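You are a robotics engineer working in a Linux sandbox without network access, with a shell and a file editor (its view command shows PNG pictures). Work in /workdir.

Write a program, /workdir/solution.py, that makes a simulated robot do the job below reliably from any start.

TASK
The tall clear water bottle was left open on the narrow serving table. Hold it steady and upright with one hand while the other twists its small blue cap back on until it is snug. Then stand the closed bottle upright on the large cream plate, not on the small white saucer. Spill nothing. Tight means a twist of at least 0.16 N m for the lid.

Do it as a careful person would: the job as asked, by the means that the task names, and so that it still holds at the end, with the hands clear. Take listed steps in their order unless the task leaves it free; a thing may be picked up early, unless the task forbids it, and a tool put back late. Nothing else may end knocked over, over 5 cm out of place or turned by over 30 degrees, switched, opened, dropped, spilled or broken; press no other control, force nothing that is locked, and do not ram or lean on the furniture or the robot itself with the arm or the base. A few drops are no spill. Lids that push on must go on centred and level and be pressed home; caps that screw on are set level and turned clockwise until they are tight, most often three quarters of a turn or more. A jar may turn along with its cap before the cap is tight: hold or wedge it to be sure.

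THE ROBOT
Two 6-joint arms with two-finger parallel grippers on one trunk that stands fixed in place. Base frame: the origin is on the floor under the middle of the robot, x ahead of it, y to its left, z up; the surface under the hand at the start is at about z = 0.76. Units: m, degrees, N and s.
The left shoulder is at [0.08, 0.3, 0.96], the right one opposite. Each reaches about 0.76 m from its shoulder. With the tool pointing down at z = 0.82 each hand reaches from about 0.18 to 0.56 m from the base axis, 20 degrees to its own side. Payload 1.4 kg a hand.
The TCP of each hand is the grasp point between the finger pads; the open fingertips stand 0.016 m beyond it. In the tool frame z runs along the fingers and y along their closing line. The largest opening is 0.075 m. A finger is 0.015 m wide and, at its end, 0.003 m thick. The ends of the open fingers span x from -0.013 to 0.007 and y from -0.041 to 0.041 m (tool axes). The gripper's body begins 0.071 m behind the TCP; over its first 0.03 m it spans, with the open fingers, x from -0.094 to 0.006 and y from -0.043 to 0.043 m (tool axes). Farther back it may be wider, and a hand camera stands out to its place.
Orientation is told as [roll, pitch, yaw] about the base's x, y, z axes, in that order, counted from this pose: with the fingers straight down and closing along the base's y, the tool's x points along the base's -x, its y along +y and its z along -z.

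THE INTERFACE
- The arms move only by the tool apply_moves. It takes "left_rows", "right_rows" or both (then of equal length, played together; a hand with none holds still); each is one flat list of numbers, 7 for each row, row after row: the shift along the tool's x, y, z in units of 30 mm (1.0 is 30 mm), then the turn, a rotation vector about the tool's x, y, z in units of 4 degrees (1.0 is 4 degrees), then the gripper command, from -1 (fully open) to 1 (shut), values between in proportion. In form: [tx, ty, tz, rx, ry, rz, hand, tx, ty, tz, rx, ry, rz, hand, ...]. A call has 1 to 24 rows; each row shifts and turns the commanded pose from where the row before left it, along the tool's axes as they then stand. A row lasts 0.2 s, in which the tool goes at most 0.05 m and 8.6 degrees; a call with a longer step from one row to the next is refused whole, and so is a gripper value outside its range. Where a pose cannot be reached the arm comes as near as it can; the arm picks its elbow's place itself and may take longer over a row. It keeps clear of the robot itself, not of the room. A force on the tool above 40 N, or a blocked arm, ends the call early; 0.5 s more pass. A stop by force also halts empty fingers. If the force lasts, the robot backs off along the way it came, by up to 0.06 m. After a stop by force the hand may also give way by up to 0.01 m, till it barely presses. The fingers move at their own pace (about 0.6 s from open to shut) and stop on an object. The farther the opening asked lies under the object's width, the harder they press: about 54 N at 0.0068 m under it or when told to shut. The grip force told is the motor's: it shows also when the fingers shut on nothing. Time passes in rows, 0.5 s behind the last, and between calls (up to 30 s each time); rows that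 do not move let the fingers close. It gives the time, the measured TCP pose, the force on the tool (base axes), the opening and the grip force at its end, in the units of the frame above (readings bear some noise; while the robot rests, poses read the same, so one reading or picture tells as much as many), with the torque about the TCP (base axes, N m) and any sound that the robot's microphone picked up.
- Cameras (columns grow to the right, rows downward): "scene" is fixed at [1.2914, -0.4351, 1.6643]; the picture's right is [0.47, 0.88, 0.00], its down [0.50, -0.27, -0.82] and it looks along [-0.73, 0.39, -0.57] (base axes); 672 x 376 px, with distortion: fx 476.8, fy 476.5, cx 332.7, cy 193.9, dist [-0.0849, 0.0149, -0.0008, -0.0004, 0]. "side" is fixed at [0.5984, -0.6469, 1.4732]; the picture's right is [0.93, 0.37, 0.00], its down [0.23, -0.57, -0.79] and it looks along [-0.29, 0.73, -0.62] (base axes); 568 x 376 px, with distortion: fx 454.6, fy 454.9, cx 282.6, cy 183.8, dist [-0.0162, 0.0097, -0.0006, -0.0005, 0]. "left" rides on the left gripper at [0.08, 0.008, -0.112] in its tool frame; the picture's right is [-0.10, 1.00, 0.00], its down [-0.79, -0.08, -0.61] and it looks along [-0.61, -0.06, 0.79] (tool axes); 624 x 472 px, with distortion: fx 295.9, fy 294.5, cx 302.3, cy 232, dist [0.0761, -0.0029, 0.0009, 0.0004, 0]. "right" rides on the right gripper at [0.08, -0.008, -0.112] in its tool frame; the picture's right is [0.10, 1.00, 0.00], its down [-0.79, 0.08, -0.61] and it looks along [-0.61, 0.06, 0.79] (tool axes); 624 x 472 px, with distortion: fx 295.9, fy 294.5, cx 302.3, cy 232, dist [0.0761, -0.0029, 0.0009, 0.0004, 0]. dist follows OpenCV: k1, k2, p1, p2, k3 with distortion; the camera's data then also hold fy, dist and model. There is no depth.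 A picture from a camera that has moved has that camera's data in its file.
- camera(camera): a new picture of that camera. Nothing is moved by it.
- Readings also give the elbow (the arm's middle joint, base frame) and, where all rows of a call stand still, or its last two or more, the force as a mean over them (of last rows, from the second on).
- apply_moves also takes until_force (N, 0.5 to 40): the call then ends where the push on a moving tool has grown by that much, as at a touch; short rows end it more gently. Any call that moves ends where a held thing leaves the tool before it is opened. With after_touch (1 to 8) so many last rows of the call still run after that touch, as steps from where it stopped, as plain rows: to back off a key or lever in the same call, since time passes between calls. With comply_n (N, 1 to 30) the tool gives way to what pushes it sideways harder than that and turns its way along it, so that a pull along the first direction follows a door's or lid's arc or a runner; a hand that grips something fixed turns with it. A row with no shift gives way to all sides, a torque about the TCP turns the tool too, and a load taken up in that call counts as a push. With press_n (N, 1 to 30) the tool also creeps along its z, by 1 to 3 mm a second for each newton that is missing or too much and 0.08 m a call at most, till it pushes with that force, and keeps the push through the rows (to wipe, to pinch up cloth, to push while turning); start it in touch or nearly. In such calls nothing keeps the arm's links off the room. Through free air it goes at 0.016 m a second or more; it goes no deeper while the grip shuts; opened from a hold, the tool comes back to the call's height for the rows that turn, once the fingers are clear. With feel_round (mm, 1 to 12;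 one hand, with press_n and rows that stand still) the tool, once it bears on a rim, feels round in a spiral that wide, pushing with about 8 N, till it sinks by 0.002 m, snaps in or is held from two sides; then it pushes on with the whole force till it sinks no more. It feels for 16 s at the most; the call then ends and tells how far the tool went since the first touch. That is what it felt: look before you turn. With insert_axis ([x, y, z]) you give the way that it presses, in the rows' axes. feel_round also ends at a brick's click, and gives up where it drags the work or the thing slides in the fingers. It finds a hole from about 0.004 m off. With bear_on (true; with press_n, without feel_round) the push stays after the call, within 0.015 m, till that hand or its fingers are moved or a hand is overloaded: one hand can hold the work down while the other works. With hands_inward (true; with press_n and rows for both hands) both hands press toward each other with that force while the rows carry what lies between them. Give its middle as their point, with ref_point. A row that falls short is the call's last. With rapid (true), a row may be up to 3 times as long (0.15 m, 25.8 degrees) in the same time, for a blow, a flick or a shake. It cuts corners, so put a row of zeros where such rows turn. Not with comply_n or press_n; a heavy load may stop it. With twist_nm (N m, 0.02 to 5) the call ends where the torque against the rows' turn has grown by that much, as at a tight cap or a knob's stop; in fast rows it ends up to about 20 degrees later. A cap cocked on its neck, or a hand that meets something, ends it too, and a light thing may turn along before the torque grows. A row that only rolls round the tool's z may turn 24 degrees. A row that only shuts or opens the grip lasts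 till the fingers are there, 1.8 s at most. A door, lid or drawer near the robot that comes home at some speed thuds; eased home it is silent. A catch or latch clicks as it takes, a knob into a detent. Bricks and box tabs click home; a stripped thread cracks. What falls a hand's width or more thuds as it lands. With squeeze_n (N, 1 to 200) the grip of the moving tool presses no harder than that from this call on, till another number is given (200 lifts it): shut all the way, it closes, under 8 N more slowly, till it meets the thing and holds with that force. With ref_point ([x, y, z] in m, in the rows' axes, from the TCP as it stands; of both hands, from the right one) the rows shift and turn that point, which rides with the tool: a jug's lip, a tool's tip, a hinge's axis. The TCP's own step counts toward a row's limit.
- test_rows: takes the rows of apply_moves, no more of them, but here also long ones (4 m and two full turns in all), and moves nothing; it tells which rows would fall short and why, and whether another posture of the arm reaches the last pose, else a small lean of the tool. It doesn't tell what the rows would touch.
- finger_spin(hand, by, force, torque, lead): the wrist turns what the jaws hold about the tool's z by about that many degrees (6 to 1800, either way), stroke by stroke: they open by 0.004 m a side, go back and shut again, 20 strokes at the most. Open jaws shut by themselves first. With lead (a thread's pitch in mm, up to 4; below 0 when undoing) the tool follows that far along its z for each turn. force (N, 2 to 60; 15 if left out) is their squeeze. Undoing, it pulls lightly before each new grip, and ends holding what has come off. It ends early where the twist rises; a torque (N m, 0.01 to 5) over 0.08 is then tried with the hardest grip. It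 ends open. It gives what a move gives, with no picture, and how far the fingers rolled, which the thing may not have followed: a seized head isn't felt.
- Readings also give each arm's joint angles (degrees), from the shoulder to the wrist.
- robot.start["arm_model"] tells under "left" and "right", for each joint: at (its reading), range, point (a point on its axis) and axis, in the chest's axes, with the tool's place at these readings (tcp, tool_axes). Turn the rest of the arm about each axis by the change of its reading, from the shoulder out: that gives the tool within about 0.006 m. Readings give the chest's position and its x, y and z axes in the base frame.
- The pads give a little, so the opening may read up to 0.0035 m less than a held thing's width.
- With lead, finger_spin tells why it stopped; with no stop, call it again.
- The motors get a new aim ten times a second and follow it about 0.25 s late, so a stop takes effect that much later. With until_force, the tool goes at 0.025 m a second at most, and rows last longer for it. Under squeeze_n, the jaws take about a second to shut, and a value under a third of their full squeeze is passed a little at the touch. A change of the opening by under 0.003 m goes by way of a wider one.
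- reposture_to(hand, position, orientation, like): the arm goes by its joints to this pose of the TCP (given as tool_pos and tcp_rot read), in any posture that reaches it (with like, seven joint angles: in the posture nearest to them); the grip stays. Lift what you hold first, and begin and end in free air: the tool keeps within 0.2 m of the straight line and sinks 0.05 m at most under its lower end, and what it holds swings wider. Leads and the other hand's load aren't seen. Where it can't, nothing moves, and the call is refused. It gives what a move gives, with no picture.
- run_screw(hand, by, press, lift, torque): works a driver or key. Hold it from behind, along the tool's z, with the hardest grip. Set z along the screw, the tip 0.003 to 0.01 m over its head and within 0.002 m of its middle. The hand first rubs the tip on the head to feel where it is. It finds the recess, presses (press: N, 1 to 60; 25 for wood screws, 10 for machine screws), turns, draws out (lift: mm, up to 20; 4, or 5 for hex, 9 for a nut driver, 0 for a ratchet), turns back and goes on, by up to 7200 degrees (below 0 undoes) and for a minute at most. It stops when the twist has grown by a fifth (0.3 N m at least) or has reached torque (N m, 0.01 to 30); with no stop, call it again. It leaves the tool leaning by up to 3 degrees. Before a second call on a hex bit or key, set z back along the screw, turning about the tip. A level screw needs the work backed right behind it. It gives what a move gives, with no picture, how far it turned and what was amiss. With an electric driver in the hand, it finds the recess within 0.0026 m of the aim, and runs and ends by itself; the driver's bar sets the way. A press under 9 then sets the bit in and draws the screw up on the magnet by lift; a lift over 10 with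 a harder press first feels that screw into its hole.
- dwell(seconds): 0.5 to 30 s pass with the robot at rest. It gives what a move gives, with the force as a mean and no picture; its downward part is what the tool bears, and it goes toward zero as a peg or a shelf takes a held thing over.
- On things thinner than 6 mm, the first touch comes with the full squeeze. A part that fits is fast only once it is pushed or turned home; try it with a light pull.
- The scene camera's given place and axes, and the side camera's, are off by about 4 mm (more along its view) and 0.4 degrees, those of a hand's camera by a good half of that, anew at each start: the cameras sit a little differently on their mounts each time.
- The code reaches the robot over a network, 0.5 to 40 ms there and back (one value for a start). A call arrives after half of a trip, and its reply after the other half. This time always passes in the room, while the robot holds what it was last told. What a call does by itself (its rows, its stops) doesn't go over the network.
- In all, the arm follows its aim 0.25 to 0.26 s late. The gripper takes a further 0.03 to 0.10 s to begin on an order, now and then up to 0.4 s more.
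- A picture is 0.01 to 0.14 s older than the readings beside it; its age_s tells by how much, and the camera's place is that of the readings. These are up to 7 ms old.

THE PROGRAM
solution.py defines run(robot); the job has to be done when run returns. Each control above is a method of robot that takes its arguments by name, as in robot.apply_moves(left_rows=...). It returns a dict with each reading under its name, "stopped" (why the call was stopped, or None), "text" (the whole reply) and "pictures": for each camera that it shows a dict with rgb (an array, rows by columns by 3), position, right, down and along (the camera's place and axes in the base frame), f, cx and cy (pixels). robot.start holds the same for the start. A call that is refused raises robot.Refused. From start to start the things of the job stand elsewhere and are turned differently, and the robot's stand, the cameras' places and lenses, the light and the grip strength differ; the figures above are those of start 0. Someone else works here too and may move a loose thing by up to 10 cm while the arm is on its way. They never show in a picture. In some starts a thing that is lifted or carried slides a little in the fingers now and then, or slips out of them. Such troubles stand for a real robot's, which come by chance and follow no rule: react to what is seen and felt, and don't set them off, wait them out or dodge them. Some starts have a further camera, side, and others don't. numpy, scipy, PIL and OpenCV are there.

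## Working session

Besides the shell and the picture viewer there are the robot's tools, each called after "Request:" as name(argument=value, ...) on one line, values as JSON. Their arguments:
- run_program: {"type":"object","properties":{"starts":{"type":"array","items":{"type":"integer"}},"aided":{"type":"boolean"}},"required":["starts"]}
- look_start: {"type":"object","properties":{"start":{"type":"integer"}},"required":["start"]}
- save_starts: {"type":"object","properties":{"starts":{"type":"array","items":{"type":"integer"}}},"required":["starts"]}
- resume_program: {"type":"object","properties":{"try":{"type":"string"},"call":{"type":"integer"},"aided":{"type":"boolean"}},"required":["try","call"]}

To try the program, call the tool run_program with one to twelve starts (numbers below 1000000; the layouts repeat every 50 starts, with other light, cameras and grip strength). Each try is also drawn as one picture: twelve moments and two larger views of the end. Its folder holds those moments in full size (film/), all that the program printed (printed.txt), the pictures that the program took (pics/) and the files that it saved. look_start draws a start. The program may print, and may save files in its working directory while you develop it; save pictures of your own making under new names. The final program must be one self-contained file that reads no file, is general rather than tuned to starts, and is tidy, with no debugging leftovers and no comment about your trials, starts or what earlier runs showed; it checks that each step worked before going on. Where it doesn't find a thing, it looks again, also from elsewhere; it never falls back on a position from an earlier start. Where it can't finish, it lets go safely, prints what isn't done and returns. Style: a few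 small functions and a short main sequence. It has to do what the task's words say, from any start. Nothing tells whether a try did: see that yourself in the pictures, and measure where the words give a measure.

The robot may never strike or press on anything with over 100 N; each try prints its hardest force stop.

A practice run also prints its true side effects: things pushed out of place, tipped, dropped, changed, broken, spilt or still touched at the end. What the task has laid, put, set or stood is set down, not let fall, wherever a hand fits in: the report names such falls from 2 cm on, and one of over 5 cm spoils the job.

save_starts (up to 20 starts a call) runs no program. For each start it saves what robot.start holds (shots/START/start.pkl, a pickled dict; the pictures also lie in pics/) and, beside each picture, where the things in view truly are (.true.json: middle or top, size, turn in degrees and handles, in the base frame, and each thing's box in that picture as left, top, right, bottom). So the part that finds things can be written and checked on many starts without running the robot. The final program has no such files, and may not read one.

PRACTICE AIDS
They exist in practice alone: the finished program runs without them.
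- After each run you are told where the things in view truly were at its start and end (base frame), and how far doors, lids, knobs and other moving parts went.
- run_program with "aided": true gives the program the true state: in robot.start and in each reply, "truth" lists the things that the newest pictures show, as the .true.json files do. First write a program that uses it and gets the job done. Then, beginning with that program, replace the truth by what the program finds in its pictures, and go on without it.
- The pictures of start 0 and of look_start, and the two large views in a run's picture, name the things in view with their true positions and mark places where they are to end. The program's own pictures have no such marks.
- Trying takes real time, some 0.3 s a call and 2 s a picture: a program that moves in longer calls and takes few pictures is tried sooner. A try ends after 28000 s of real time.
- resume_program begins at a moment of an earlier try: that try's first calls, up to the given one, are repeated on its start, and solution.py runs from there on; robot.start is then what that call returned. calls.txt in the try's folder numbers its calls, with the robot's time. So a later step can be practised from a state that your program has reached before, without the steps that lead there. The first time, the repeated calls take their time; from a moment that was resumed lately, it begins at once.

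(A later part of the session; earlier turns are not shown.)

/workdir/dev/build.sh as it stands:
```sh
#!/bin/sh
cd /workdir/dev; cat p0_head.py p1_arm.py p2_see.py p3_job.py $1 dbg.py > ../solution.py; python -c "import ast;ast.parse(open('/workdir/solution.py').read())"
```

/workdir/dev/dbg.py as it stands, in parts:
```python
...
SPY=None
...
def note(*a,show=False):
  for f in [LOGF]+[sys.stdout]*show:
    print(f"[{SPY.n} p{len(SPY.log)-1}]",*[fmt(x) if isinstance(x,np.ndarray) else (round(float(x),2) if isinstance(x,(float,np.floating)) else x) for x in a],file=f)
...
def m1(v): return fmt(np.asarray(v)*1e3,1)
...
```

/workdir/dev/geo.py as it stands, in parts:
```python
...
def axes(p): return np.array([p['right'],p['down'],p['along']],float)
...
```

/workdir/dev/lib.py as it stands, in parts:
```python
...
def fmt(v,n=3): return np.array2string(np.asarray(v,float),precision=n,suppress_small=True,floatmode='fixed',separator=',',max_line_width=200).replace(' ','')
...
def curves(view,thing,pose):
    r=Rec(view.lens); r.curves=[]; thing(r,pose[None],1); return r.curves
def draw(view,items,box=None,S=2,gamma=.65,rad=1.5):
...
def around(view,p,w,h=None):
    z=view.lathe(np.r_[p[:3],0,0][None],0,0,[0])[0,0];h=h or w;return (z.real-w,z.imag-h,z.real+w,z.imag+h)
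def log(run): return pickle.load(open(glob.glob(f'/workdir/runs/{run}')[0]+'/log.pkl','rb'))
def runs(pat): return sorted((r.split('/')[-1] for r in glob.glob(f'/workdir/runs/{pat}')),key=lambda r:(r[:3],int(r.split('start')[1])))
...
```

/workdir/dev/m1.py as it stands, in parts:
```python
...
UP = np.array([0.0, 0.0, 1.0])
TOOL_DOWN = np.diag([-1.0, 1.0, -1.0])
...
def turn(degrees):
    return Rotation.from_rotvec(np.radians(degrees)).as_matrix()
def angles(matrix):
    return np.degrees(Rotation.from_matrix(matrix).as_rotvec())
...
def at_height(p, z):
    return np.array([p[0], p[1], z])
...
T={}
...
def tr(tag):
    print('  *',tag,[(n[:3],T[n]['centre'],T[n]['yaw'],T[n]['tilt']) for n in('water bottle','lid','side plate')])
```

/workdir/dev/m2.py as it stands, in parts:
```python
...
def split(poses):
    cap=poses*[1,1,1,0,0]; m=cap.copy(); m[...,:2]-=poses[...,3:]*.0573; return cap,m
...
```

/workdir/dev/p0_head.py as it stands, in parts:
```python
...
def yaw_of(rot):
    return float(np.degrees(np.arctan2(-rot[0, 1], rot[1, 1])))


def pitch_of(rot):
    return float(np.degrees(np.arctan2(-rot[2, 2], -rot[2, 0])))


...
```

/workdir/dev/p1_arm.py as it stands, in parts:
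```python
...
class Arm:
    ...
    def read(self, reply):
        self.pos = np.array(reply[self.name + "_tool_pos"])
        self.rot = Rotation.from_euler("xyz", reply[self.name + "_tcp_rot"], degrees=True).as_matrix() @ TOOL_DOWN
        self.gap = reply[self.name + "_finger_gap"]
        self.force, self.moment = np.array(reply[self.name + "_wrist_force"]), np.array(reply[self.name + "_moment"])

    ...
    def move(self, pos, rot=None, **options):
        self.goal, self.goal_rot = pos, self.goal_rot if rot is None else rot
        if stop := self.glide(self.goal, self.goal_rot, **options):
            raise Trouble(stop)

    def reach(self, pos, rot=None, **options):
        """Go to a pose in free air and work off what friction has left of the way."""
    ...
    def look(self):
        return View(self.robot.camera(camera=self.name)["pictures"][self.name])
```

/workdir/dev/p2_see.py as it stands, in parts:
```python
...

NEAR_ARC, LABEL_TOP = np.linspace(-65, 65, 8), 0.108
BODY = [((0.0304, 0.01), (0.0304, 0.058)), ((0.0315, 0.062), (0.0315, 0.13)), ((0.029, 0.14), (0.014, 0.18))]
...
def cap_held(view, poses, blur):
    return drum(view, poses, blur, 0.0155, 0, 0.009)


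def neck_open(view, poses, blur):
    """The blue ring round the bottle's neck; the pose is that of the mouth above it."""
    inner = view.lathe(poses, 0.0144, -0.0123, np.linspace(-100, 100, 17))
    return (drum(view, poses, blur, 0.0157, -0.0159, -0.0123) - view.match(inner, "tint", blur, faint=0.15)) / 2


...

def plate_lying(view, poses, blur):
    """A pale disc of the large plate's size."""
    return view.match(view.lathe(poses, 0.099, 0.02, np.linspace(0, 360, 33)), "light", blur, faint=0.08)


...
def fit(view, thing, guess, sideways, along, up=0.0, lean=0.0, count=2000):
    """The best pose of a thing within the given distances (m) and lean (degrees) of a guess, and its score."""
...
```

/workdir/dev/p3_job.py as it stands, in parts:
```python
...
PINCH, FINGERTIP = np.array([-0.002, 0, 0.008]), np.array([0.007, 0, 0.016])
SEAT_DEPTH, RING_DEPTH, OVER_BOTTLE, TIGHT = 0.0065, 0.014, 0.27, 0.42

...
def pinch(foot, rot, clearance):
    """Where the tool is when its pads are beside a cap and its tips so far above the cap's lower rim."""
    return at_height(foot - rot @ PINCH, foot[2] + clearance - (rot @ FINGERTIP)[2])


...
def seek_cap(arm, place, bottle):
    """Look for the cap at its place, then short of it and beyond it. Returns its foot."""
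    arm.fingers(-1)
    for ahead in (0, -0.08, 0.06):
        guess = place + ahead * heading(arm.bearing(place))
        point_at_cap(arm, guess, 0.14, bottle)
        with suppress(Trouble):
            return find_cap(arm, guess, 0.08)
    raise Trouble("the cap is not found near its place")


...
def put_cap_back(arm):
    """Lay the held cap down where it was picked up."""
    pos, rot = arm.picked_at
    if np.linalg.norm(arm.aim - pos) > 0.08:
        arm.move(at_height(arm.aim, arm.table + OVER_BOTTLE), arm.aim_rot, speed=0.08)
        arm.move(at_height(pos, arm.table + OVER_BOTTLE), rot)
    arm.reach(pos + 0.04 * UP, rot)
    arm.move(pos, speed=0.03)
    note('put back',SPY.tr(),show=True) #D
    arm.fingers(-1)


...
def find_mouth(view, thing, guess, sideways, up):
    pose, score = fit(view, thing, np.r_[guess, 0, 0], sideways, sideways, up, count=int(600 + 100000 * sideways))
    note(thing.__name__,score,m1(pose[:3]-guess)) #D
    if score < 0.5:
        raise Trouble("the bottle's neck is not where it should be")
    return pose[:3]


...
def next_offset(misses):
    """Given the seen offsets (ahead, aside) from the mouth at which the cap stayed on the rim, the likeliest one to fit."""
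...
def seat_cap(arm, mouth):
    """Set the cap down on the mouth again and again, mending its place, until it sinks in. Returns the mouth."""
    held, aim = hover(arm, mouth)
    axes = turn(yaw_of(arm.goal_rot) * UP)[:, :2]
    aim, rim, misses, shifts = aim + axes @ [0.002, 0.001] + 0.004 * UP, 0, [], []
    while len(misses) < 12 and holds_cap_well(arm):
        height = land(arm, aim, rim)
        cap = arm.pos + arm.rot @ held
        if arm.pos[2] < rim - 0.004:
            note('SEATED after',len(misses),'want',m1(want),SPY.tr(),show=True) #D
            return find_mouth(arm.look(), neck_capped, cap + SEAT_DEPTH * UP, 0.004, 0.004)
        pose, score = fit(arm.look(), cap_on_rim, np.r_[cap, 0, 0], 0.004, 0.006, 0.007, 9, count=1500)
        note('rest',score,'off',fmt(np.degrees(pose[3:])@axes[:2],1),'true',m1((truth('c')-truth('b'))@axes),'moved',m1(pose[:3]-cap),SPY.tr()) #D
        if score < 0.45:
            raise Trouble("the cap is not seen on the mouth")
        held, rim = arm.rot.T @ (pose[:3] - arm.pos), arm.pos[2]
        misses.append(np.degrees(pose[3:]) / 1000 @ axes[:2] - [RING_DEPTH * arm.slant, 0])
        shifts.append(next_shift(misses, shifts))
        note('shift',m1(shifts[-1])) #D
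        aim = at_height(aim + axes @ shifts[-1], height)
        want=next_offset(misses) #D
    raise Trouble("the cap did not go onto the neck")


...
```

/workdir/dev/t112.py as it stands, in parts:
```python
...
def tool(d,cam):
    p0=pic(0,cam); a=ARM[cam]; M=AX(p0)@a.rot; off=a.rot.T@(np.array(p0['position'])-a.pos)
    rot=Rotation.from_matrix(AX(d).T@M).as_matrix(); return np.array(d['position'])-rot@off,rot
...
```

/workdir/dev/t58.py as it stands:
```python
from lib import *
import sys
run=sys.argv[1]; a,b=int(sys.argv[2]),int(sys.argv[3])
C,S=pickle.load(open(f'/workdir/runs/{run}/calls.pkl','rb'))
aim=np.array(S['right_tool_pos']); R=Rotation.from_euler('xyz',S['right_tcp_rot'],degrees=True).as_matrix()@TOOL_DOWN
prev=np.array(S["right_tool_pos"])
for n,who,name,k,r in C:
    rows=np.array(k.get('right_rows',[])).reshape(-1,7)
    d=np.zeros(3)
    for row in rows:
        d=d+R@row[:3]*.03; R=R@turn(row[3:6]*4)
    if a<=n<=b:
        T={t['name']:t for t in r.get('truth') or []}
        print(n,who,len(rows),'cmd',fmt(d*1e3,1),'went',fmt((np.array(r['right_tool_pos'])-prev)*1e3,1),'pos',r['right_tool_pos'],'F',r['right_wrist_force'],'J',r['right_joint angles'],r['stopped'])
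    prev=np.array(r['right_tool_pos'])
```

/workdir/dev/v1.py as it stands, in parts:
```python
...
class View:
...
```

```bash
cd /workdir/dev; python t58.py 106_start11024 88 135 | cut -c1-210
```

```text
88 land 2 cmd [-0.0,-0.0,-4.0] went [0.8,0.7,-0.2] pos [0.5829, 0.0401, 0.9742] F [3.4, 2.2, 4.6] J [33.0, 51.8, 0.0, 41.6, 38.9, 89.7, -0.2] None
90 land 12 cmd [1.4,4.8,6.2] went [-0.4,1.8,0.4] pos [0.5825, 0.0419, 0.9746] F [3.5, 2.9, 4.2] J [33.2, 52.7, 0.0, 39.7, 40.2, 90.1, -0.1] None
91 land 2 cmd [-0.0,-0.0,-4.0] went [0.7,0.7,-0.4] pos [0.5832, 0.0426, 0.9742] F [2.1, 0.5, 4.0] J [33.2, 52.5, 0.0, 40.4, 39.4, 90.0, -0.1] None
93 land 12 cmd [1.9,5.2,5.1] went [-0.1,1.3,0.3] pos [0.5831, 0.0439, 0.9745] F [-0.6, -1.3, 3.6] J [33.4, 52.7, 0.0, 40.0, 39.5, 90.4, 0.3] None
94 land 2 cmd [-0.0,-0.0,-4.0] went [1.5,1.8,-0.3] pos [0.5846, 0.0457, 0.9742] F [-2.9, -3.0, 1.2] J [33.4, 52.5, 0.0, 40.9, 38.1, 90.3, 0.3] None
96 land 12 cmd [2.8,5.8,4.5] went [-0.2,0.8,0.5] pos [0.5844, 0.0465, 0.9747] F [-2.3, -2.0, 2.4] J [33.7, 53.0, 0.0, 39.7, 38.9, 90.9, 0.5] None
97 land 2 cmd [-0.0,-0.0,-4.0] went [1.8,2.0,0.1] pos [0.5862, 0.0485, 0.9748] F [5.2, 2.1, 5.6] J [33.7, 52.6, 0.0, 40.9, 37.3, 90.9, 0.5] None
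99 land 12 cmd [3.3,6.1,4.2] went [1.4,2.6,-0.4] pos [0.5876, 0.0511, 0.9744] F [-14.7, -10.5, -1.3] J [33.9, 53.6, 0.0, 39.4, 37.6, 91.1, 0.6] None
100 land 2 cmd [-0.0,-0.0,-4.0] went [0.5,1.0,0.1] pos [0.5881, 0.0521, 0.9745] F [2.9, 1.3, 5.1] J [33.9, 53.2, 0.0, 40.3, 36.7, 91.0, 0.6] None
102 land 12 cmd [3.5,6.2,4.1] went [1.3,3.1,0.6] pos [0.5894, 0.0552, 0.9751] F [3.4, 0.8, 5.8] J [34.3, 53.5, 0.0, 40.1, 36.0, 91.7, 0.9] None
103 land 2 cmd [-0.0,-0.0,-4.0] went [2.9,3.1,-0.6] pos [0.5923, 0.0583, 0.9745] F [6.3, 3.5, 5.4] J [34.3, 53.1, 0.0, 41.6, 33.6, 91.5, 0.9] None
105 land 12 cmd [3.6,6.3,4.0] went [1.9,3.4,-0.3] pos [0.5942, 0.0617, 0.9742] F [-15.0, -12.1, -1.3] J [34.5, 54.2, 0.0, 40.0, 33.8, 91.7, 1.1] None
106 land 2 cmd [-0.0,-0.0,-4.0] went [0.9,1.1,0.2] pos [0.5951, 0.0628, 0.9744] F [0.7, -0.3, 6.1] J [34.5, 53.9, 0.0, 40.7, 32.8, 91.6, 1.1] None
108 put_cap_back 5 cmd [-7.8,-5.4,40.5] went [-0.6,-1.1,1.6] pos [0.5945, 0.0617, 0.976] F [9.1, 5.9, -2.3] J [34.4, 53.9, 0.0, 40.2, 33.5, 91.6, 1.2] None
109 put_cap_back 8 cmd [52.8,-138.5,-7.5] went [50.6,-126.3,8.7] pos [0.6451, -0.0646, 0.9847] F [-0.4, -3.4, -2.4] J [21.4, 52.1, 0.0, 39.9, 38.1, 88.3, 1.7] None
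110 put_cap_back 11 cmd [22.4,9.0,-208.7] went [23.2,5.5,-184.5] pos [0.6683, -0.0591, 0.8002] F [-6.0, -2.4, 2.2] J [21.6, 66.9, 0.0, 52.8, 12.3, 90.3, 0.8] None
111 put_cap_back 1 cmd [2.1,2.0,-3.5] went [2.3,1.5,-5.4] pos [0.6706, -0.0576, 0.7948] F [-8.2, -4.2, 1.5] J [21.8, 68.4, 0.0, 51.1, 12.5, 90.6, 0.8] None
112 put_cap_back 1 cmd [0.3,0.8,0.8] went [0.1,0.7,0.5] pos [0.6707, -0.0569, 0.7953] F [-5.1, -1.1, 0.4] J [21.8, 68.3, 0.0, 51.2, 12.5, 90.6, 0.8] None
113 put_cap_back 10 cmd [-2.5,-2.9,-37.3] went [2.9,0.4,-26.2] pos [0.6736, -0.0565, 0.7691] F [-0.4, -0.8, 2.2] J [21.7, 71.1, 0.0, 52.8, 6.9, 90.6, 0.8] None
114 put_cap_back 1 cmd [-0.0,-0.0,-0.0] went [-0.2,-0.6,-1.9] pos [0.6734, -0.0571, 0.7672] F [-2.3, -0.3, 0.9] J [21.7, 71.3, 0.0, 52.7, 6.9, 90.5, 0.7] None
115 park 3 cmd [-0.0,-0.0,30.0] went [-6.9,-2.8,1.7] pos [0.6665, -0.0599, 0.7689] F [2.0, 1.0, -2.5] J [21.7, 70.5, 0.0, 52.3, 10.4, 90.5, 0.7] None
116 park 14 cmd [-76.2,-30.5,216.2] went [-70.7,-29.2,223.2] pos [0.5958, -0.0891, 0.9921] F [2.9, 1.7, -0.4] J [21.6, 47.4, 0.0, 41.0, 52.3, 90.4, 0.4] None
117 park 24 cmd [-358.1,-389.7,78.0] went [-356.8,-391.0,86.9] pos [0.239, -0.4801, 1.079] F [2.4, -0.5, 1.9] J [-45.0, -9.1, 0.0, 89.9, 78.6, 90.1, 0.0] None
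118 seek_cap 1 cmd [-0.0,0.0,-0.0] went [0.0,0.0,0.0] pos [0.239, -0.4801, 1.079] F [2.3, -0.6, 2.0] J [-45.0, -9.1, 0.0, 89.9, 78.6, 90.1, 0.0] None
119 point_at_cap 24 cmd [288.1,200.2,-167.6] went [283.7,201.6,-165.3] pos [0.5227, -0.2785, 0.9137] F [-4.4, -0.4, 0.3] J [2.6, 18.4, 0.0, 105.1, 16.0, 89.6, -0.4] None
120 point_at_cap 12 cmd [44.5,158.4,-58.7] went [43.0,156.2,-58.2] pos [0.5657, -0.1223, 0.8555] F [-3.6, -1.9, 1.6] J [19.3, 34.7, 0.0, 99.5, -2.0, 89.8, -0.1] None
122 point_at_cap 5 cmd [53.9,39.1,-65.6] went [57.5,39.9,-62.9] pos [0.6232, -0.0824, 0.7926] F [-6.9, -2.4, 0.7] J [21.1, 54.8, 0.0, 79.2, -2.3, 89.9, -0.1] None
124 take_cap 3 cmd [25.8,8.1,5.1] went [26.1,9.5,5.3] pos [0.6493, -0.0729, 0.7979] F [-8.2, -3.6, 0.5] J [21.1, 60.4, 0.0, 66.9, 4.3, 89.9, -0.1] None
125 take_cap 1 cmd [-0.2,1.6,-3.8] went [0.7,0.4,-2.9] pos [0.65, -0.0725, 0.795] F [-4.0, -1.7, 0.0] J [21.0, 61.1, 0.0, 65.8, 5.0, 89.8, -0.2] None
126 take_cap 1 cmd [-0.7,1.3,-1.5] went [-0.8,0.9,-0.7] pos [0.6492, -0.0716, 0.7943] F [-2.6, -0.6, 1.2] J [21.2, 61.2, 0.0, 65.9, 4.9, 89.9, -0.1] None
127 take_cap 1 cmd [-0.1,0.6,-0.9] went [0.0,0.2,-1.1] pos [0.6492, -0.0714, 0.7932] F [-2.7, -2.7, 1.3] J [21.2, 61.3, 0.0, 65.9, 4.9, 89.9, -0.1] None
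129 take_cap 1 cmd [5.4,-0.8,-3.4] went [3.2,0.7,-6.4] pos [0.6524, -0.0707, 0.7868] F [-9.0, -4.0, 2.0] J [21.1, 62.8, 0.0, 64.4, 4.9, 89.9, -0.1] None
130 take_cap 1 cmd [0.8,2.0,-2.6] went [0.6,1.4,-0.8] pos [0.653, -0.0693, 0.786] F [-10.7, -3.5, 2.7] J [21.2, 63.1, 0.0, 64.0, 4.9, 89.9, -0.1] None
131 take_cap 1 cmd [0.3,0.9,-2.0] went [-1.1,-0.4,-3.8] pos [0.6519, -0.0697, 0.7822] F [-5.8, -2.3, 0.4] J [21.2, 63.5, 0.0, 64.0, 4.9, 89.9, -0.1] None
132 take_cap 1 cmd [1.2,1.2,1.0] went [1.9,0.7,1.7] pos [0.6538, -0.069, 0.7839] F [-6.2, -3.1, 1.6] J [21.2, 63.5, 0.0, 63.8, 4.6, 89.9, -0.1] None
134 take_cap 3 cmd [-0.9,-2.9,-10.2] went [3.5,0.1,-3.1] pos [0.6573, -0.0689, 0.7808] F [-0.8, 1.0, 1.5] J [21.1, 64.2, 0.0, 63.9, 2.9, 89.9, -0.1] None
135 take_cap 1 cmd [-2.0,1.4,-8.9] went [-4.9,-0.7,-15.8] pos [0.6524, -0.0696, 0.765] F [-7.7, -2.6, 1.6] J [21.3, 65.7, 0.0, 63.6, 3.2, 89.9, -0.1] None
```

```bash
cd /workdir/dev; nproc; ls ../runs/*/log.pkl | wc -l; du -sh ../runs; cat > t121.py <<'E'
from lib import *
exec(compile("".join(l for l in open("/workdir/dev/p3_job.py") if not l.rstrip().endswith("#D")),"p3","exec"))
from multiprocessing import Pool
def pose_of(r):
    return np.array(r['right_tool_pos']),Rotation.from_euler('xyz',r['right_tcp_rot'],degrees=True).as_matrix()@TOOL_DOWN
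def one(f):
    try: L=pickle.load(open(f,'rb'))
    except Exception: return []
    out=[];prev=None;k=0
    for who,cam,r in L:
        if cam!='right': continue
        if who=='seat_cap' and prev is not None and 'lid' in r['T']:
            pos,rot=pose_of(r['reply'])
            if prev[0]=='hover':
                p0,r0=pose_of(prev[1]['reply']); k=0
                pose,sc=fit(View(prev[1]['pictures']['right']),cap_held,np.r_[p0-pinch(np.zeros(3),r0,.004),0,0],.004,.006,.007); held=r0.T@(pose[:3]-p0)
            elif prev[0]!='seat_cap': prev=(who,r); break
            d=np.array(r['T']['lid']['centre'])-r['T']['water bottle']['centre']
            out.append(dict(run=f.split('/')[-2],n=r['n'],k=k,pic=r['pictures']['right'],pos=pos,rot=rot,held=held,d=d)); k+=1
        prev=(who,r)
    return out
if __name__=='__main__':
    F=[f for f in sorted(glob.glob('/workdir/runs/*/log.pkl')) if f.split('/')[-2][:3]>='054']
    with Pool(os.cpu_count()) as p: R=sum(p.map(one,F),[])
    pickle.dump(R,open('/tmp/seat.pkl','wb')); print(len(F),len(R),sum(r['d'][2]<.109 for r in R))
E
time python t121.py
```

```text
2
130
7.5G	../runs
48 106 38
real	0m4.253s
user	0m2.520s
sys	0m1.985s
```

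```bash
cd /workdir/runs; for d in $(ls | cut -c1-3 | sort -u); do a=$(ls -d ${d}_* | wc -l); b=$(ls ${d}_*/log.pkl 2>/dev/null | wc -l); c=$(ls ${d}_*/notes.txt 2>/dev/null| wc -l); p=$(ls -d ${d}_*/pics 2>/dev/null | wc -l); k=$(ls ${d}_*/calls.pkl 2>/dev/null | wc -l); echo -n "$d:n$a/l$b/t$c/p$p/k$k "; done; echo; sed -n 95,112p 106_start11024/calls.txt | cut -c1-160; df -h /workdir | tail -1
```

```text
004:n1/l1/t0/p0/k0 005:n1/l1/t0/p0/k0 006:n1/l1/t0/p0/k0 007:n1/l1/t0/p0/k0 008:n6/l6/t0/p0/k0 009:n12/l12/t0/p0/k12 010:n8/l8/t0/p0/k8 011:n4/l4/t0/p0/k4 012:n1/l1/t0/p0/k1 013:n1/l1/t0/p0/k1 014:n1/l1/t0/p0/k1 015:n1/l1/t0/p0/k1 016:n1/l1/t0/p0/k1 017:n1/l1/t0/p0/k1 018:n1/l1/t0/p0/k1 019:n1/l1/t0/p0/k1 020:n1/l1/t0/p0/k1 021:n1/l1/t0/p0/k1 022:n1/l1/t0/p0/k1 023:n6/l2/t6/p0/k6 024:n1/l1/t1/p0/k1 025:n1/l1/t1/p0/k1 026:n1/l1/t1/p0/k1 027:n1/l1/t1/p0/k1 028:n1/l1/t1/p0/k1 029:n1/l1/t1/p0/k1 030:n1/l1/t1/p0/k1 031:n6/l6/t6/p0/k6 032:n1/l1/t1/p0/k1 033:n1/l1/t1/p0/k1 034:n1/l1/t1/p0/k1 035:n1/l1/t1/p0/k1 036:n1/l1/t1/p0/k1 037:n1/l1/t1/p0/k1 038:n1/l1/t1/p0/k1 039:n6/l3/t6/p0/k6 040:n1/l1/t1/p0/k1 041:n6/l0/t6/p0/k6 042:n8/l1/t8/p0/k8 043:n1/l1/t1/p0/k1 044:n1/l1/t1/p0/k1 045:n1/l1/t1/p0/k1 046:n8/l1/t8/p0/k8 047:n12/l0/t12/p0/k12 048:n1/l1/t1/p0/k1 049:n1/l1/t1/p0/k1 050:n12/l1/t12/p0/k12 051:n1/l1/t1/p0/k1 052:n1/l1/t1/p0/k1 053:n1/l1/t1/p0/k1 054:n12/l0/t12/p0/k12 055:n4/l0/t4/p0/k4 056:n6/l0/t6/p0/k6 057:n12/l0/t12/p0/k12 058:n12/l0/t0/p0/k0 059:n12/l0/t12/p0/k12 060:n12/l1/t12/p0/k12 061:n12/l0/t12/p0/k12 062:n12/l0/t12/p0/k12 063:n1/l1/t1/p0/k1 064:n12/l0/t12/p0/k12 065:n12/l0/t12/p0/k12 066:n12/l0/t0/p0/k0 067:n2/l0/t2/p0/k2 068:n12/l11/t12/p0/k12 069:n12/l0/t12/p0/k12 070:n12/l0/t12/p0/k12 071:n12/l0/t12/p0/k12 072:n1/l1/t1/p0/k1 073:n1/l1/t1/p0/k1 074:n1/l1/t1/p0/k1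 075:n1/l1/t1/p0/k1 076:n1/l1/t1/p0/k1 077:n1/l1/t1/p0/k1 078:n12/l0/t12/p0/k12 079:n1/l1/t1/p0/k1 080:n1/l0/t1/p0/k1 081:n12/l0/t12/p0/k12 082:n12/l0/t12/p0/k12 083:n6/l1/t6/p0/k6 084:n12/l0/t0/p0/k0 085:n12/l0/t0/p0/k0 086:n12/l0/t0/p0/k0 087:n12/l0/t0/p0/k0 088:n4/l1/t4/p0/k4 089:n6/l0/t6/p0/k6 090:n12/l0/t0/p0/k0 091:n12/l0/t0/p0/k0 092:n3/l3/t3/p3/k3 093:n8/l8/t8/p8/k8 094:n12/l0/t0/p12/k0 095:n12/l0/t0/p12/k0 096:n12/l0/t0/p12/k0 097:n12/l0/t0/p12/k0 098:n3/l3/t3/p3/k3 099:n1/l1/t1/p1/k1 100:n12/l0/t0/p12/k0 101:n12/l0/t0/p12/k0 102:n4/l4/t4/p4/k4 103:n12/l0/t0/p12/k0 104:n12/l0/t0/p12/k0 105:n1/l1/t1/p1/k1 106:n6/l6/t6/p6/k6 
95 107.0 s camera
96 110.1 s apply_moves
97 111.1 s apply_moves
98 111.1 s camera
99 114.3 s apply_moves
100 115.2 s apply_moves
101 115.2 s camera
102 118.4 s apply_moves
103 119.3 s apply_moves
104 119.3 s camera
105 122.4 s apply_moves
106 123.4 s apply_moves
107 123.4 s camera
108 125.0 s apply_moves
109 127.2 s apply_moves
110 130.0 s apply_moves
111 130.7 s apply_moves
112 131.4 s apply_moves
/dev/vda        252G  9.5G   72G  12% /
```

```bash
cd /workdir/dev; cat > t122.py <<'E'
from lib import *
exec(compile("".join(l for l in open("/workdir/dev/p3_job.py") if not l.rstrip().endswith("#D")),"p3","exec"))
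import json
from PIL import Image
from multiprocessing import Pool
AX=lambda d:np.array([d[k] for k in('right','down','along')])
R0=pickle.load(open('/tmp/seat.pkl','rb'))
def one(run):
    P=f'/workdir/runs/{run}/pics/'
    N=sorted(int(f.split('/')[-1].split('_')[0]) for f in glob.glob(P+'*_right.png'))
    J=[json.load(open(P+f'{n:03d}_right.json')) for n in N]
    r0=Rotation.from_euler('xyz',[.2,-.2,0],degrees=True).as_matrix()@TOOL_DOWN
    ref=R0[-1]; M=AX(ref['pic'])@ref['rot']; off=ref['rot'].T@(np.array(ref['pic']['position'])-ref['pos'])
    T=[]
    for d in J:
        rot=Rotation.from_matrix(AX(d).T@M).as_matrix(); T.append((np.array(d['position'])-rot@off,rot))
    def pic(i):
        d=dict(J[i]); d['rgb']=np.array(Image.open(P+f'{N[i]:03d}_right.png').convert('RGB')); return d
    out=[]
    for i in range(1,len(N)-4):
        if N[i]-N[i-1]==1 and T[i][0][2]>.97:
            j=i+3; seq=[]
            while j<len(N) and np.linalg.norm(angles(T[j][1]@T[i+2][1].T))<9 and np.linalg.norm(T[j][0]-T[i+2][0])<.04: seq.append(j); j+=1
            if len(seq)<2: continue
            z=np.array([T[j][0][2] for j in seq])
            if z[-1]>z[-2]-.004: print(run,'odd',fmt(z)); continue
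            p0,r0=T[i+2]
            pose,sc=fit(View(pic(i+2)),cap_held,np.r_[p0-pinch(np.zeros(3),r0,.004),0,0],.007,.009,.009); held=r0.T@(pose[:3]-p0)
            for k,j in enumerate(seq):
                seated=z[k]<z[-1]+.003
                out.append(dict(run=run,n=N[j],k=k,pic=pic(j),pos=T[j][0],rot=T[j][1],held=held,d=np.array([0,0,.106 if seated else .113]),sc=sc))
    return out
if __name__=='__main__':
    F=[r for r in runs('*') if os.path.exists(f'/workdir/runs/{r}/pics') and not os.path.exists(f'/workdir/runs/{r}/log.pkl')]
    with Pool(2) as p: R=sum(p.map(one,F),[])
    print(len(F),len(R),sum(r['d'][2]<.109 for r in R),np.percentile([r['sc'] for r in R],[0,5,50]))
    pickle.dump(R0+R,open('/tmp/seat2.pkl','wb'))
E
time python t122.py
cat > t123.py <<'E'
from lib import *
exec(compile("".join(l for l in open("/workdir/dev/p3_job.py") if not l.rstrip().endswith("#D")),"p3","exec"))
from multiprocessing import Pool
R=pickle.load(open('/tmp/seat2.pkl','rb'))
def cap_seated(view,poses,blur):
    return 0.4*cap_held(view,poses,blur)+0.6*neck_open(view,poses+[0,0,SEAT_DEPTH,0,0],blur)
def one(i):
    r=R[i]; v=View(r['pic']); cap=r['pos']+r['rot']@r['held']; axes=turn(yaw_of(r['rot'])*UP)[:,:2]
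    pose,s1=fit(v,cap_on_rim,np.r_[cap,0,0],.004,.006,.007,9,count=1500)
    p2,s2=fit(v,cap_seated,np.r_[cap,0,0],.004,.006,.007,count=800)
    return (pitch_of(r['rot']),r['k'],r['d'][2]<.109,*(np.degrees(pose[3:])@axes[:2]),s1,s2)
if __name__=='__main__':
    with Pool(2) as p: A=np.array(p.map(one,range(len(R))),float)
    np.save('/tmp/seatA.npy',A)
E
time python t123.py
cat > t124.py <<'E'
import numpy as np,cv2
A=np.load('/tmp/seatA.npy')
def plot(x,y,xr,yr,name):
    im=np.full((600,800,3),255,np.uint8)
    X=lambda v:int(40+(v-xr[0])/(xr[1]-xr[0])*740); Y=lambda v:int(570-(v-yr[0])/(yr[1]-yr[0])*550)
    for v in np.linspace(*xr,7): cv2.line(im,(X(v),20),(X(v),570),(220,)*3); cv2.putText(im,f'{v:g}',(X(v)-10,590),0,.45,(0,0,0))
    for v in np.linspace(*yr,9): cv2.line(im,(40,Y(v)),(780,Y(v)),(220,)*3); cv2.putText(im,f'{v:.2g}',(0,Y(v)),0,.45,(0,0,0))
    for a,u,v in zip(A,x,y): cv2.circle(im,(X(u),Y(v)),5 if a[1]==0 else 3,(0,0,255) if a[2] else (255,0,0) if a[1]==0 else (200,170,120),-1)
    cv2.putText(im,name,(60,15),0,.5,(0,0,0)); return im
cv2.imwrite('/workdir/dev/o.png',np.hstack([plot(A[:,0],A[:,3],(30,90),(-20,20),'ahead vs pitch (red seated, blue first rim)'),plot(A[:,0],A[:,6]-A[:,5],(30,90),(-.4,.4),'seated-rim score')]))
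E
python t124.py
```

```text
094_start9013 odd [0.987,0.986,0.987,0.980,0.984,0.974,0.978,0.978,0.986]
094_start9046 odd [1.007,1.007,1.000,1.002,0.998,0.998,0.998,1.001,0.999,0.998,0.998,1.000,0.999,0.999,0.998,1.000,0.999,0.998,0.998]
096_start9018 odd [0.995,0.994,0.995,0.995,0.995,0.995,0.996,0.995,0.995,0.995,0.995,0.996]
103_start11046 odd [1.005,1.003,1.005,1.003,1.005,1.003,1.005,1.003,1.005,1.003,1.005,1.003]
103_start11046 odd [1.005,1.004,1.003,1.004,1.002,1.004,1.003,1.004,1.003,1.005,1.003,1.005]
103_start11046 odd [1.004,1.003,1.004,1.002,1.004,1.002,1.004,1.002,1.004,1.002,1.004,1.002]
103_start11046 odd [1.004,1.004,1.002,1.004,1.002,1.004,1.002,1.004,1.003,1.004,1.003,1.004]
103_start11046 odd [1.004,1.004,1.002,1.005,1.002,1.004,1.002,1.005,1.002,1.004,1.002,1.005]
103_start11046 odd [1.004,1.002,1.004,1.002,1.004,1.002,1.004,1.003,1.002,1.004,1.002,1.004]
103_start11046 odd [1.008,1.008,1.002,1.006,1.004,1.002,1.002,1.008,1.003,1.002,1.002,1.008,1.003,1.002,1.002,1.009,1.004,1.004,1.003,1.008,1.003,1.001,1.002]
96 397 103 [0.72750109 0.75354719 0.83061838]
real	0m9.689s
user	0m11.507s
sys	0m2.020s

real	0m28.343s
user	0m54.081s
sys	0m0.781s
```

View /workdir/dev/o.png

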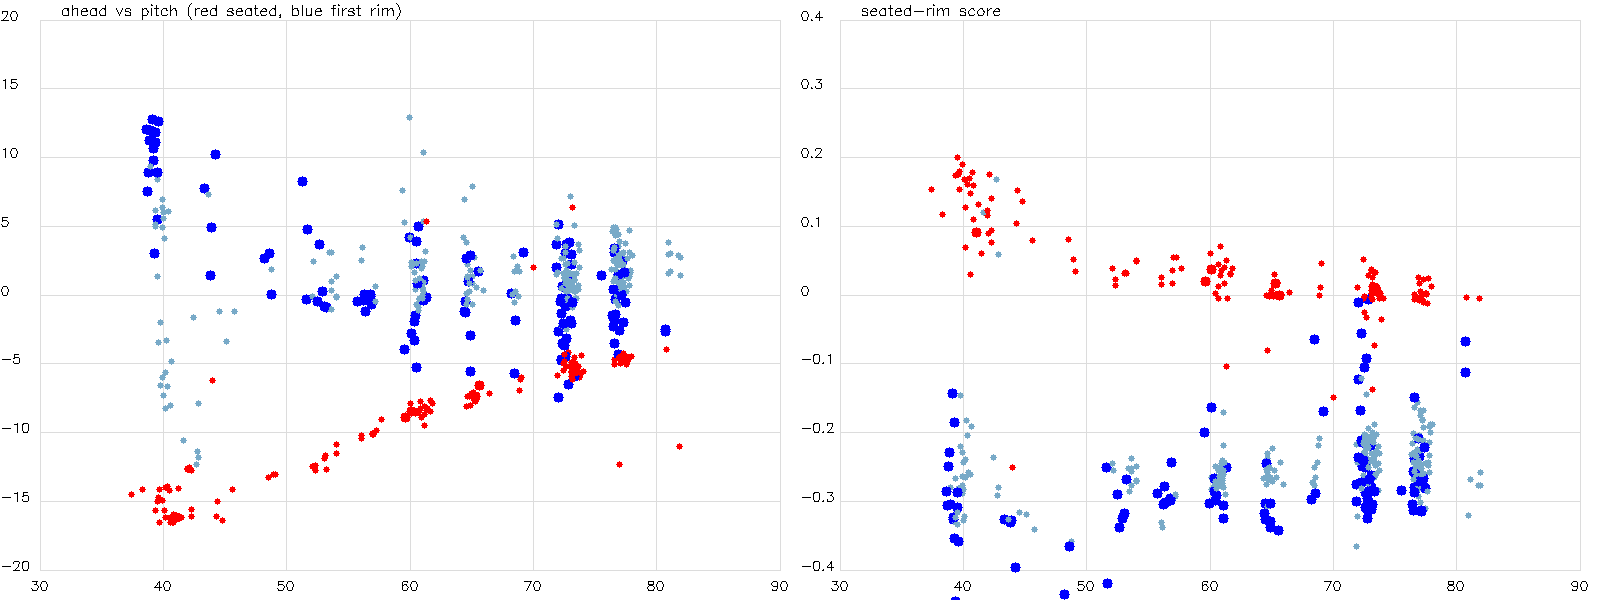

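```bash
cd /workdir/dev; cat > t125.py <<'E'
import pickle,numpy as np
R=pickle.load(open('/tmp/seat2.pkl','rb'));A=np.load('/tmp/seatA.npy')
for r,a in zip(R,A):
    d=a[6]-a[5]
    if (not a[2] and d>-.08) or (a[2] and d<-.03): print(r['run'],r['n'],np.round(a,2),round(d,3),np.round(r['d']*1e3,1))
E
python t125.py
cat > t126.py <<'E'
import sys
sys.argv=[sys.argv[0],sys.argv[1],'106_start11024']+sys.argv[2:]
from t112 import *
def cap_seated(view,poses,blur):
    return 0.4*cap_held(view,poses,blur)+0.6*neck_open(view,poses+[0,0,SEAT_DEPTH,0,0],blur)
N=sorted(int(f.split('/')[-1].split('_')[0]) for f in glob.glob(f'/workdir/runs/{run}/pics/*_right.png'))
T=[tool(pic(n,'right'),'right') for n in N]; rounds=0
for i in range(1,len(N)-4):
    if N[i]-N[i-1]==1 and T[i][0][2]>.97:
        rounds+=1
        if len(sys.argv)>3 and str(rounds) not in sys.argv[3:]: continue
        pos,rot=T[i+2]; pose,sc=fit(View(pic(N[i+2],'right')),cap_held,np.r_[pos-pinch(np.zeros(3),rot,.004),0,0],.006,.008,.008); held=rot.T@(pose[:3]-pos)
        axes=turn(yaw_of(rot)*UP)[:,:2]; p0=pos; j=i+3; print(run,'round',rounds,'pitch',round(pitch_of(rot)))
        while j<len(N) and j<i+18 and np.linalg.norm(angles(T[j][1]@T[i+2][1].T))<9 and np.linalg.norm(T[j][0]-T[i+2][0])<.04:
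            pos,rot=T[j]; cap=pos+rot@held; v=View(pic(N[j],'right'))
            pose,s1=fit(v,cap_on_rim,np.r_[cap,0,0],.004,.006,.007,9,count=1500); held=rot.T@(pose[:3]-pos)
            p2,s2=fit(v,cap_seated,np.r_[cap,0,0],.004,.006,.007,count=800)
            print(' ',N[j],fmt((pos-p0)@np.c_[axes,UP]*1e3,1),'seen',fmt(np.degrees(pose[3:])@axes[:2],1),round(s1,2),round(s2-s1,2)); j+=1
E
python t126.py 103_start11046 1 7; python t126.py 094_start9046; python t126.py 096_start9018; python t126.py 094_start9013
```

```text
102_start6003 238 [73.3   2.    1.   -4.56 -1.92  0.69  0.62] -0.074 [  0.   1. 106.]
106_start7027 88 [64.7   1.    1.   -7.39 -2.26  0.73  0.65] -0.081 [ -1.   1. 106.]
094_start9003 174 [73.95  8.    1.   -4.43 -1.34  0.7   0.66] -0.036 [  0.   0. 106.]
094_start9028 153 [72.88  0.    0.   -6.52 -0.6   0.67  0.67] -0.006 [  0.   0. 113.]
095_start9012 140 [70.03  1.    1.    1.99 -7.24  0.39  0.24] -0.15 [  0.   0. 106.]
096_start9031 98 [72.32  0.    0.   -4.71  0.46  0.77  0.71] -0.056 [  0.   0. 113.]
097_start9036 94 [68.44  0.    0.   -5.73  1.    0.79  0.73] -0.064 [  0.   0. 113.]
100_start10029 146 [73.19  1.    1.    6.37 -0.35  0.43  0.29] -0.137 [  0.   0. 106.]
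101_start10003 147 [72.71  1.    1.   -5.19 -1.69  0.69  0.66] -0.033 [  0.   0. 106.]
101_start10004 184 [61.35  2.    1.    5.37 -9.64  0.32  0.21] -0.104 [  0.   0. 106.]
101_start10007 105 [80.74  0.    0.   -2.53 -1.13  0.68  0.62] -0.067 [  0.   0. 113.]
103_start11013 156 [43.97  1.    1.   -6.25  0.32  0.71  0.46] -0.251 [  0.   0. 106.]
103_start11013 178 [ 42.71   5.     0.   -12.34  -1.23   0.54   0.71] 0.169 [  0.   0. 113.]
103_start11013 217 [42.83 11.    0.   -7.91 -0.47  0.55  0.61] 0.06 [  0.   0. 113.]
103_start11013 222 [ 41.63  12.     0.   -10.59  -1.07   0.52   0.64] 0.119 [  0.   0. 113.]
104_start11028 159 [72.05  0.    0.   -7.47 -0.91  0.59  0.58] -0.011 [  0.   0. 113.]
103_start11046 round 1 pitch 43
  118 [6.8,2.7,-15.6] seen [11.7,4.4] 0.66 -0.38
  124 [-4.1,-2.5,-17.2] seen [-5.2,-0.4] 0.7 -0.21
  129 [3.3,-1.6,-15.7] seen [9.6,0.6] 0.72 -0.23
  135 [-4.2,-2.3,-17.3] seen [-6.5,0.2] 0.68 -0.2
  138 [2.8,-2.0,-15.9] seen [9.5,0.2] 0.72 -0.24
  143 [-5.3,-2.1,-17.3] seen [-7.5,0.0] 0.7 -0.21
  149 [3.8,-2.1,-16.0] seen [10.0,0.0] 0.7 -0.22
  153 [-5.0,-2.1,-17.2] seen [-6.1,0.2] 0.7 -0.22
  158 [1.4,-2.2,-15.6] seen [8.2,0.4] 0.72 -0.26
  163 [-4.3,-3.0,-17.9] seen [-6.6,-1.4] 0.69 -0.21
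  168 [3.2,-0.3,-15.8] seen [10.1,2.1] 0.71 -0.25
  173 [-5.0,-3.5,-17.8] seen [-8.3,-1.4] 0.69 -0.21
103_start11046 round 7 pitch 44
  763 [9.7,4.2,-12.2] seen [11.5,4.6] 0.66 -0.36
  768 [1.5,-1.7,-12.4] seen [7.5,-0.2] 0.75 -0.28
  774 [-5.4,-1.8,-18.3] seen [-15.4,-0.2] 0.64 0.07
  780 [3.8,-1.7,-14.1] seen [-14.1,-1.6] 0.66 0.1
  785 [4.3,-2.7,-16.0] seen [-11.2,-2.4] 0.61 0.11
  790 [1.9,-3.8,-18.1] seen [-12.4,-3.0] 0.62 0.06
  795 [0.8,-4.6,-17.6] seen [-13.1,-2.8] 0.62 0.06
  807 [2.4,0.9,-11.8] seen [-14.4,-1.3] 0.65 -0.12
  812 [5.4,-2.2,-16.5] seen [-13.3,-2.6] 0.6 0.07
  817 [1.4,-3.1,-18.2] seen [-13.1,-2.8] 0.61 -0.03
  822 [0.8,-3.5,-18.2] seen [-13.0,-2.9] 0.61 -0.0
  833 [3.2,0.2,-11.4] seen [-10.1,-1.3] 0.64 -0.08
  838 [4.8,-1.4,-16.6] seen [-13.2,-2.6] 0.61 0.01
  843 [2.4,-2.7,-18.2] seen [-13.0,-2.9] 0.59 -0.02
  848 [-0.1,-2.7,-18.3] seen [-13.0,-2.9] 0.6 -0.04
094_start9046 round 1 pitch 43
  199 [8.6,4.3,-12.4] seen [11.4,4.4] 0.67 -0.42
  204 [-0.7,-1.2,-12.6] seen [5.7,-0.1] 0.78 -0.33
  211 [-7.2,-1.7,-19.8] seen [-14.2,-0.8] 0.55 0.18
  218 [-7.5,-2.0,-17.4] seen [-12.7,-2.5] 0.58 0.06
  223 [-4.9,-2.3,-21.2] seen [-13.7,-0.9] 0.52 0.14
  229 [-4.3,-1.6,-21.5] seen [-14.2,-0.8] 0.54 0.06
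  234 [-3.0,-1.6,-21.6] seen [-12.6,-2.8] 0.56 0.06
  246 [-5.4,-1.7,-17.9] seen [-13.0,-2.3] 0.55 0.05
  251 [-1.5,-2.1,-20.8] seen [-13.8,-1.2] 0.55 0.09
  256 [-2.9,-1.4,-21.3] seen [-12.7,-2.8] 0.52 0.06
  262 [-0.6,-0.7,-21.4] seen [-12.9,-2.5] 0.56 0.08
  274 [-5.2,-0.4,-19.6] seen [-14.1,-0.9] 0.52 0.04
  279 [2.4,-2.1,-20.8] seen [-13.0,-1.5] 0.54 0.02
  284 [0.1,-1.1,-20.8] seen [-14.2,-0.7] 0.54 0.01
  289 [-1.9,-0.1,-21.2] seen [-14.0,-1.1] 0.53 -0.0
096_start9018 round 1 pitch 62
  195 [1.1,1.7,-15.0] seen [-8.5,10.8] 0.09 -0.06
  199 [2.7,-2.4,-21.0] seen [-7.1,15.0] 0.07 -0.02
  204 [6.6,-2.1,-19.0] seen [-7.1,14.9] 0.1 -0.03
  208 [4.3,-1.5,-20.0] seen [-10.5,5.4] 0.11 -0.05
  213 [6.1,-1.2,-18.4] seen [-7.7,13.2] 0.13 -0.04
  217 [4.6,-1.7,-19.2] seen [-5.5,7.0] 0.13 -0.02
  222 [6.5,-3.7,-18.1] seen [-1.1,4.2] 0.17 -0.01
  227 [4.2,-1.2,-17.2] seen [-2.8,12.2] 0.17 -0.01
  231 [3.4,-1.8,-18.8] seen [-7.8,13.0] 0.2 -0.03
  236 [5.5,-3.4,-17.0] seen [-7.7,13.0] 0.21 -0.03
  240 [2.7,-2.7,-17.3] seen [-7.4,14.0] 0.21 -0.02
  243 [6.3,-3.7,-18.3] seen [-5.1,13.3] 0.22 -0.05
096_start9018 round 2 pitch 63
  300 [3.7,0.8,-10.3] seen [-7.1,14.8] 0.07 -0.02
  305 [6.1,-0.7,-9.8] seen [-7.1,14.9] 0.09 -0.02
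  309 [5.1,-2.5,-10.3] seen [-2.5,10.3] 0.12 -0.03
  315 [3.2,0.4,-18.5] seen [-8.3,9.9] 0.14 -0.03
094_start9013 round 1 pitch 46
  138 [6.2,0.6,-14.1] seen [8.0,0.5] 0.77 -0.36
  143 [-3.2,1.3,-14.8] seen [-3.9,0.6] 0.76 -0.32
  149 [3.5,-0.0,-14.1] seen [5.1,-0.3] 0.77 -0.34
  154 [-3.0,0.2,-20.8] seen [-14.1,-0.1] 0.6 0.12
  161 [-3.0,-2.6,-17.3] seen [-7.2,-1.1] 0.58 0.11
  166 [1.4,-2.0,-26.6] seen [-5.6,-1.3] 0.55 0.17
  172 [2.0,-1.3,-23.1] seen [-11.6,-2.7] 0.56 0.15
  177 [-0.5,-0.5,-23.2] seen [-11.9,-2.2] 0.55 0.13
  190 [1.7,1.3,-14.9] seen [-11.8,-2.3] 0.6 -0.29
```

```bash
cd /workdir/dev; mkdir -p bak16; cp p?_*.py bak16/; python - <<'E'
s=open('p2_see.py').read()
s=s.replace('''def plate_lying(''','''def cap_seated(view, poses, blur):
    """The cap sunk over the mouth."""
    return 0.4 * cap_held(view, poses, blur) + 0.6 * neck_open(view, poses + [0, 0, SEAT_DEPTH, 0, 0], blur)


def plate_lying(''')
s=s.replace("NEAR_ARC, LABEL_TOP = np.linspace(-65, 65, 8), 0.108","NEAR_ARC, LABEL_TOP, SEAT_DEPTH = np.linspace(-65, 65, 8), 0.108, 0.0065")
open('p2_see.py','w').write(s)
s=open('p3_job.py').read()
s=s.replace("SEAT_DEPTH, RING_DEPTH, OVER_BOTTLE, TIGHT = 0.0065, 0.014, 0.27, 0.42","RING_DEPTH, OVER_BOTTLE, TIGHT = 0.014, 0.27, 0.42")
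a=s.index("        cap = arm.pos + arm.rot @ held\n        if arm.pos[2] < rim - 0.004:"); b=s.index("        note('rest',score")
s=s[:a]+'''        view, cap = arm.look(), arm.pos + arm.rot @ held
        pose, score = fit(view, cap_on_rim, np.r_[cap, 0, 0], 0.004, 0.006, 0.007, 9, count=1500)
        seated = fit(view, cap_seated, np.r_[cap, 0, 0], 0.004, 0.006, 0.007, count=800)[1]
        if arm.pos[2] < rim - 0.004 or seated > max(score + 0.01, 0.55):
            note('SEATED after',len(misses),'drop',m1(rim-arm.pos[2]),score,seated,SPY.tr(),show=True) #D
            return find_mouth(view, neck_capped, cap + SEAT_DEPTH * UP, 0.004, 0.004)
'''+s[b:]
s=s.replace("        want=next_offset(misses) #D\n","")
s=s.replace("note('rest',score,","note('rest',score,seated,")
s=s.replace('''        arm.move(at_height(arm.aim, arm.table + OVER_BOTTLE), arm.aim_rot, speed=0.08)
        arm.move(at_height(pos''','''        with suppress(Trouble):
            arm.reach(at_height(arm.pos, arm.table + OVER_BOTTLE), arm.rot, speed=0.08)
        arm.move(at_height(pos''')
open('p3_job.py','w').write(s)
E
cat > t127.py <<'E'
from lib import *
exec(compile("".join(l for l in open("/workdir/dev/p3_job.py") if not l.rstrip().endswith("#D")),"p3","exec"))
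L=log(sys.argv[1]); a,b=int(sys.argv[2]),int(sys.argv[3]); ims=[]; guess=None; k=0
for who,cam,r in L:
    if who=='find_cap' and a<=r['n']<=b:
        v=View(r['pictures']['right']); t=np.array(r['T']['lid']['centre'])-[0,0,.0065]
        if guess is None: guess=t
        w=[.08,.04,.02,.02,.02,.02][k]; k+=1
        pose,sc=fit(v,cap_lying,np.r_[guess,0,0],w,w,min(w,.04),6,int(1500+70000*w)); guess=pose[:3]
        print(r['n'],round(sc,2),'err',fmt((pose[:3]-t)*1e3,0),fmt(np.degrees(pose[3:]),1),'dist',round(np.linalg.norm(pose[:3]-v.origin)*1e3))
        ims.append(np.vstack([draw(v,it,around(v,pose[:3]+[0,0,.006],50,40),S=4) for it in([],[(curves(v,cap_lying,pose),(0,255,0))])]))
h=min(i.shape[0] for i in ims); cv2.imwrite('o.png',np.hstack([i[:h] for i in ims]))
E
python t127.py 106_start11024 44 58; python t127.py 106_start11024 121 133
```

```text
44 0.79 err [9.,-0.,-24.] [5.5,-3.4] dist 296
46 0.71 err [-8.,-7.,-11.] [4.3,5.6] dist 191
51 0.73 err [-2.,-4.,-9.] [4.7,4.9] dist 159
55 0.72 err [6.,2.,-12.] [0.9,3.4] dist 161
58 0.74 err [9.,4.,-13.] [2.4,-0.3] dist 154
121 0.81 err [12.,1.,-26.] [2.9,-2.3] dist 301
123 0.71 err [-12.,-10.,-9.] [5.5,6.3] dist 182
128 0.72 err [-8.,-8.,-8.] [5.4,5.7] dist 160
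133 0.7 err [-7.,-6.,-9.] [5.7,5.0] dist 153
```

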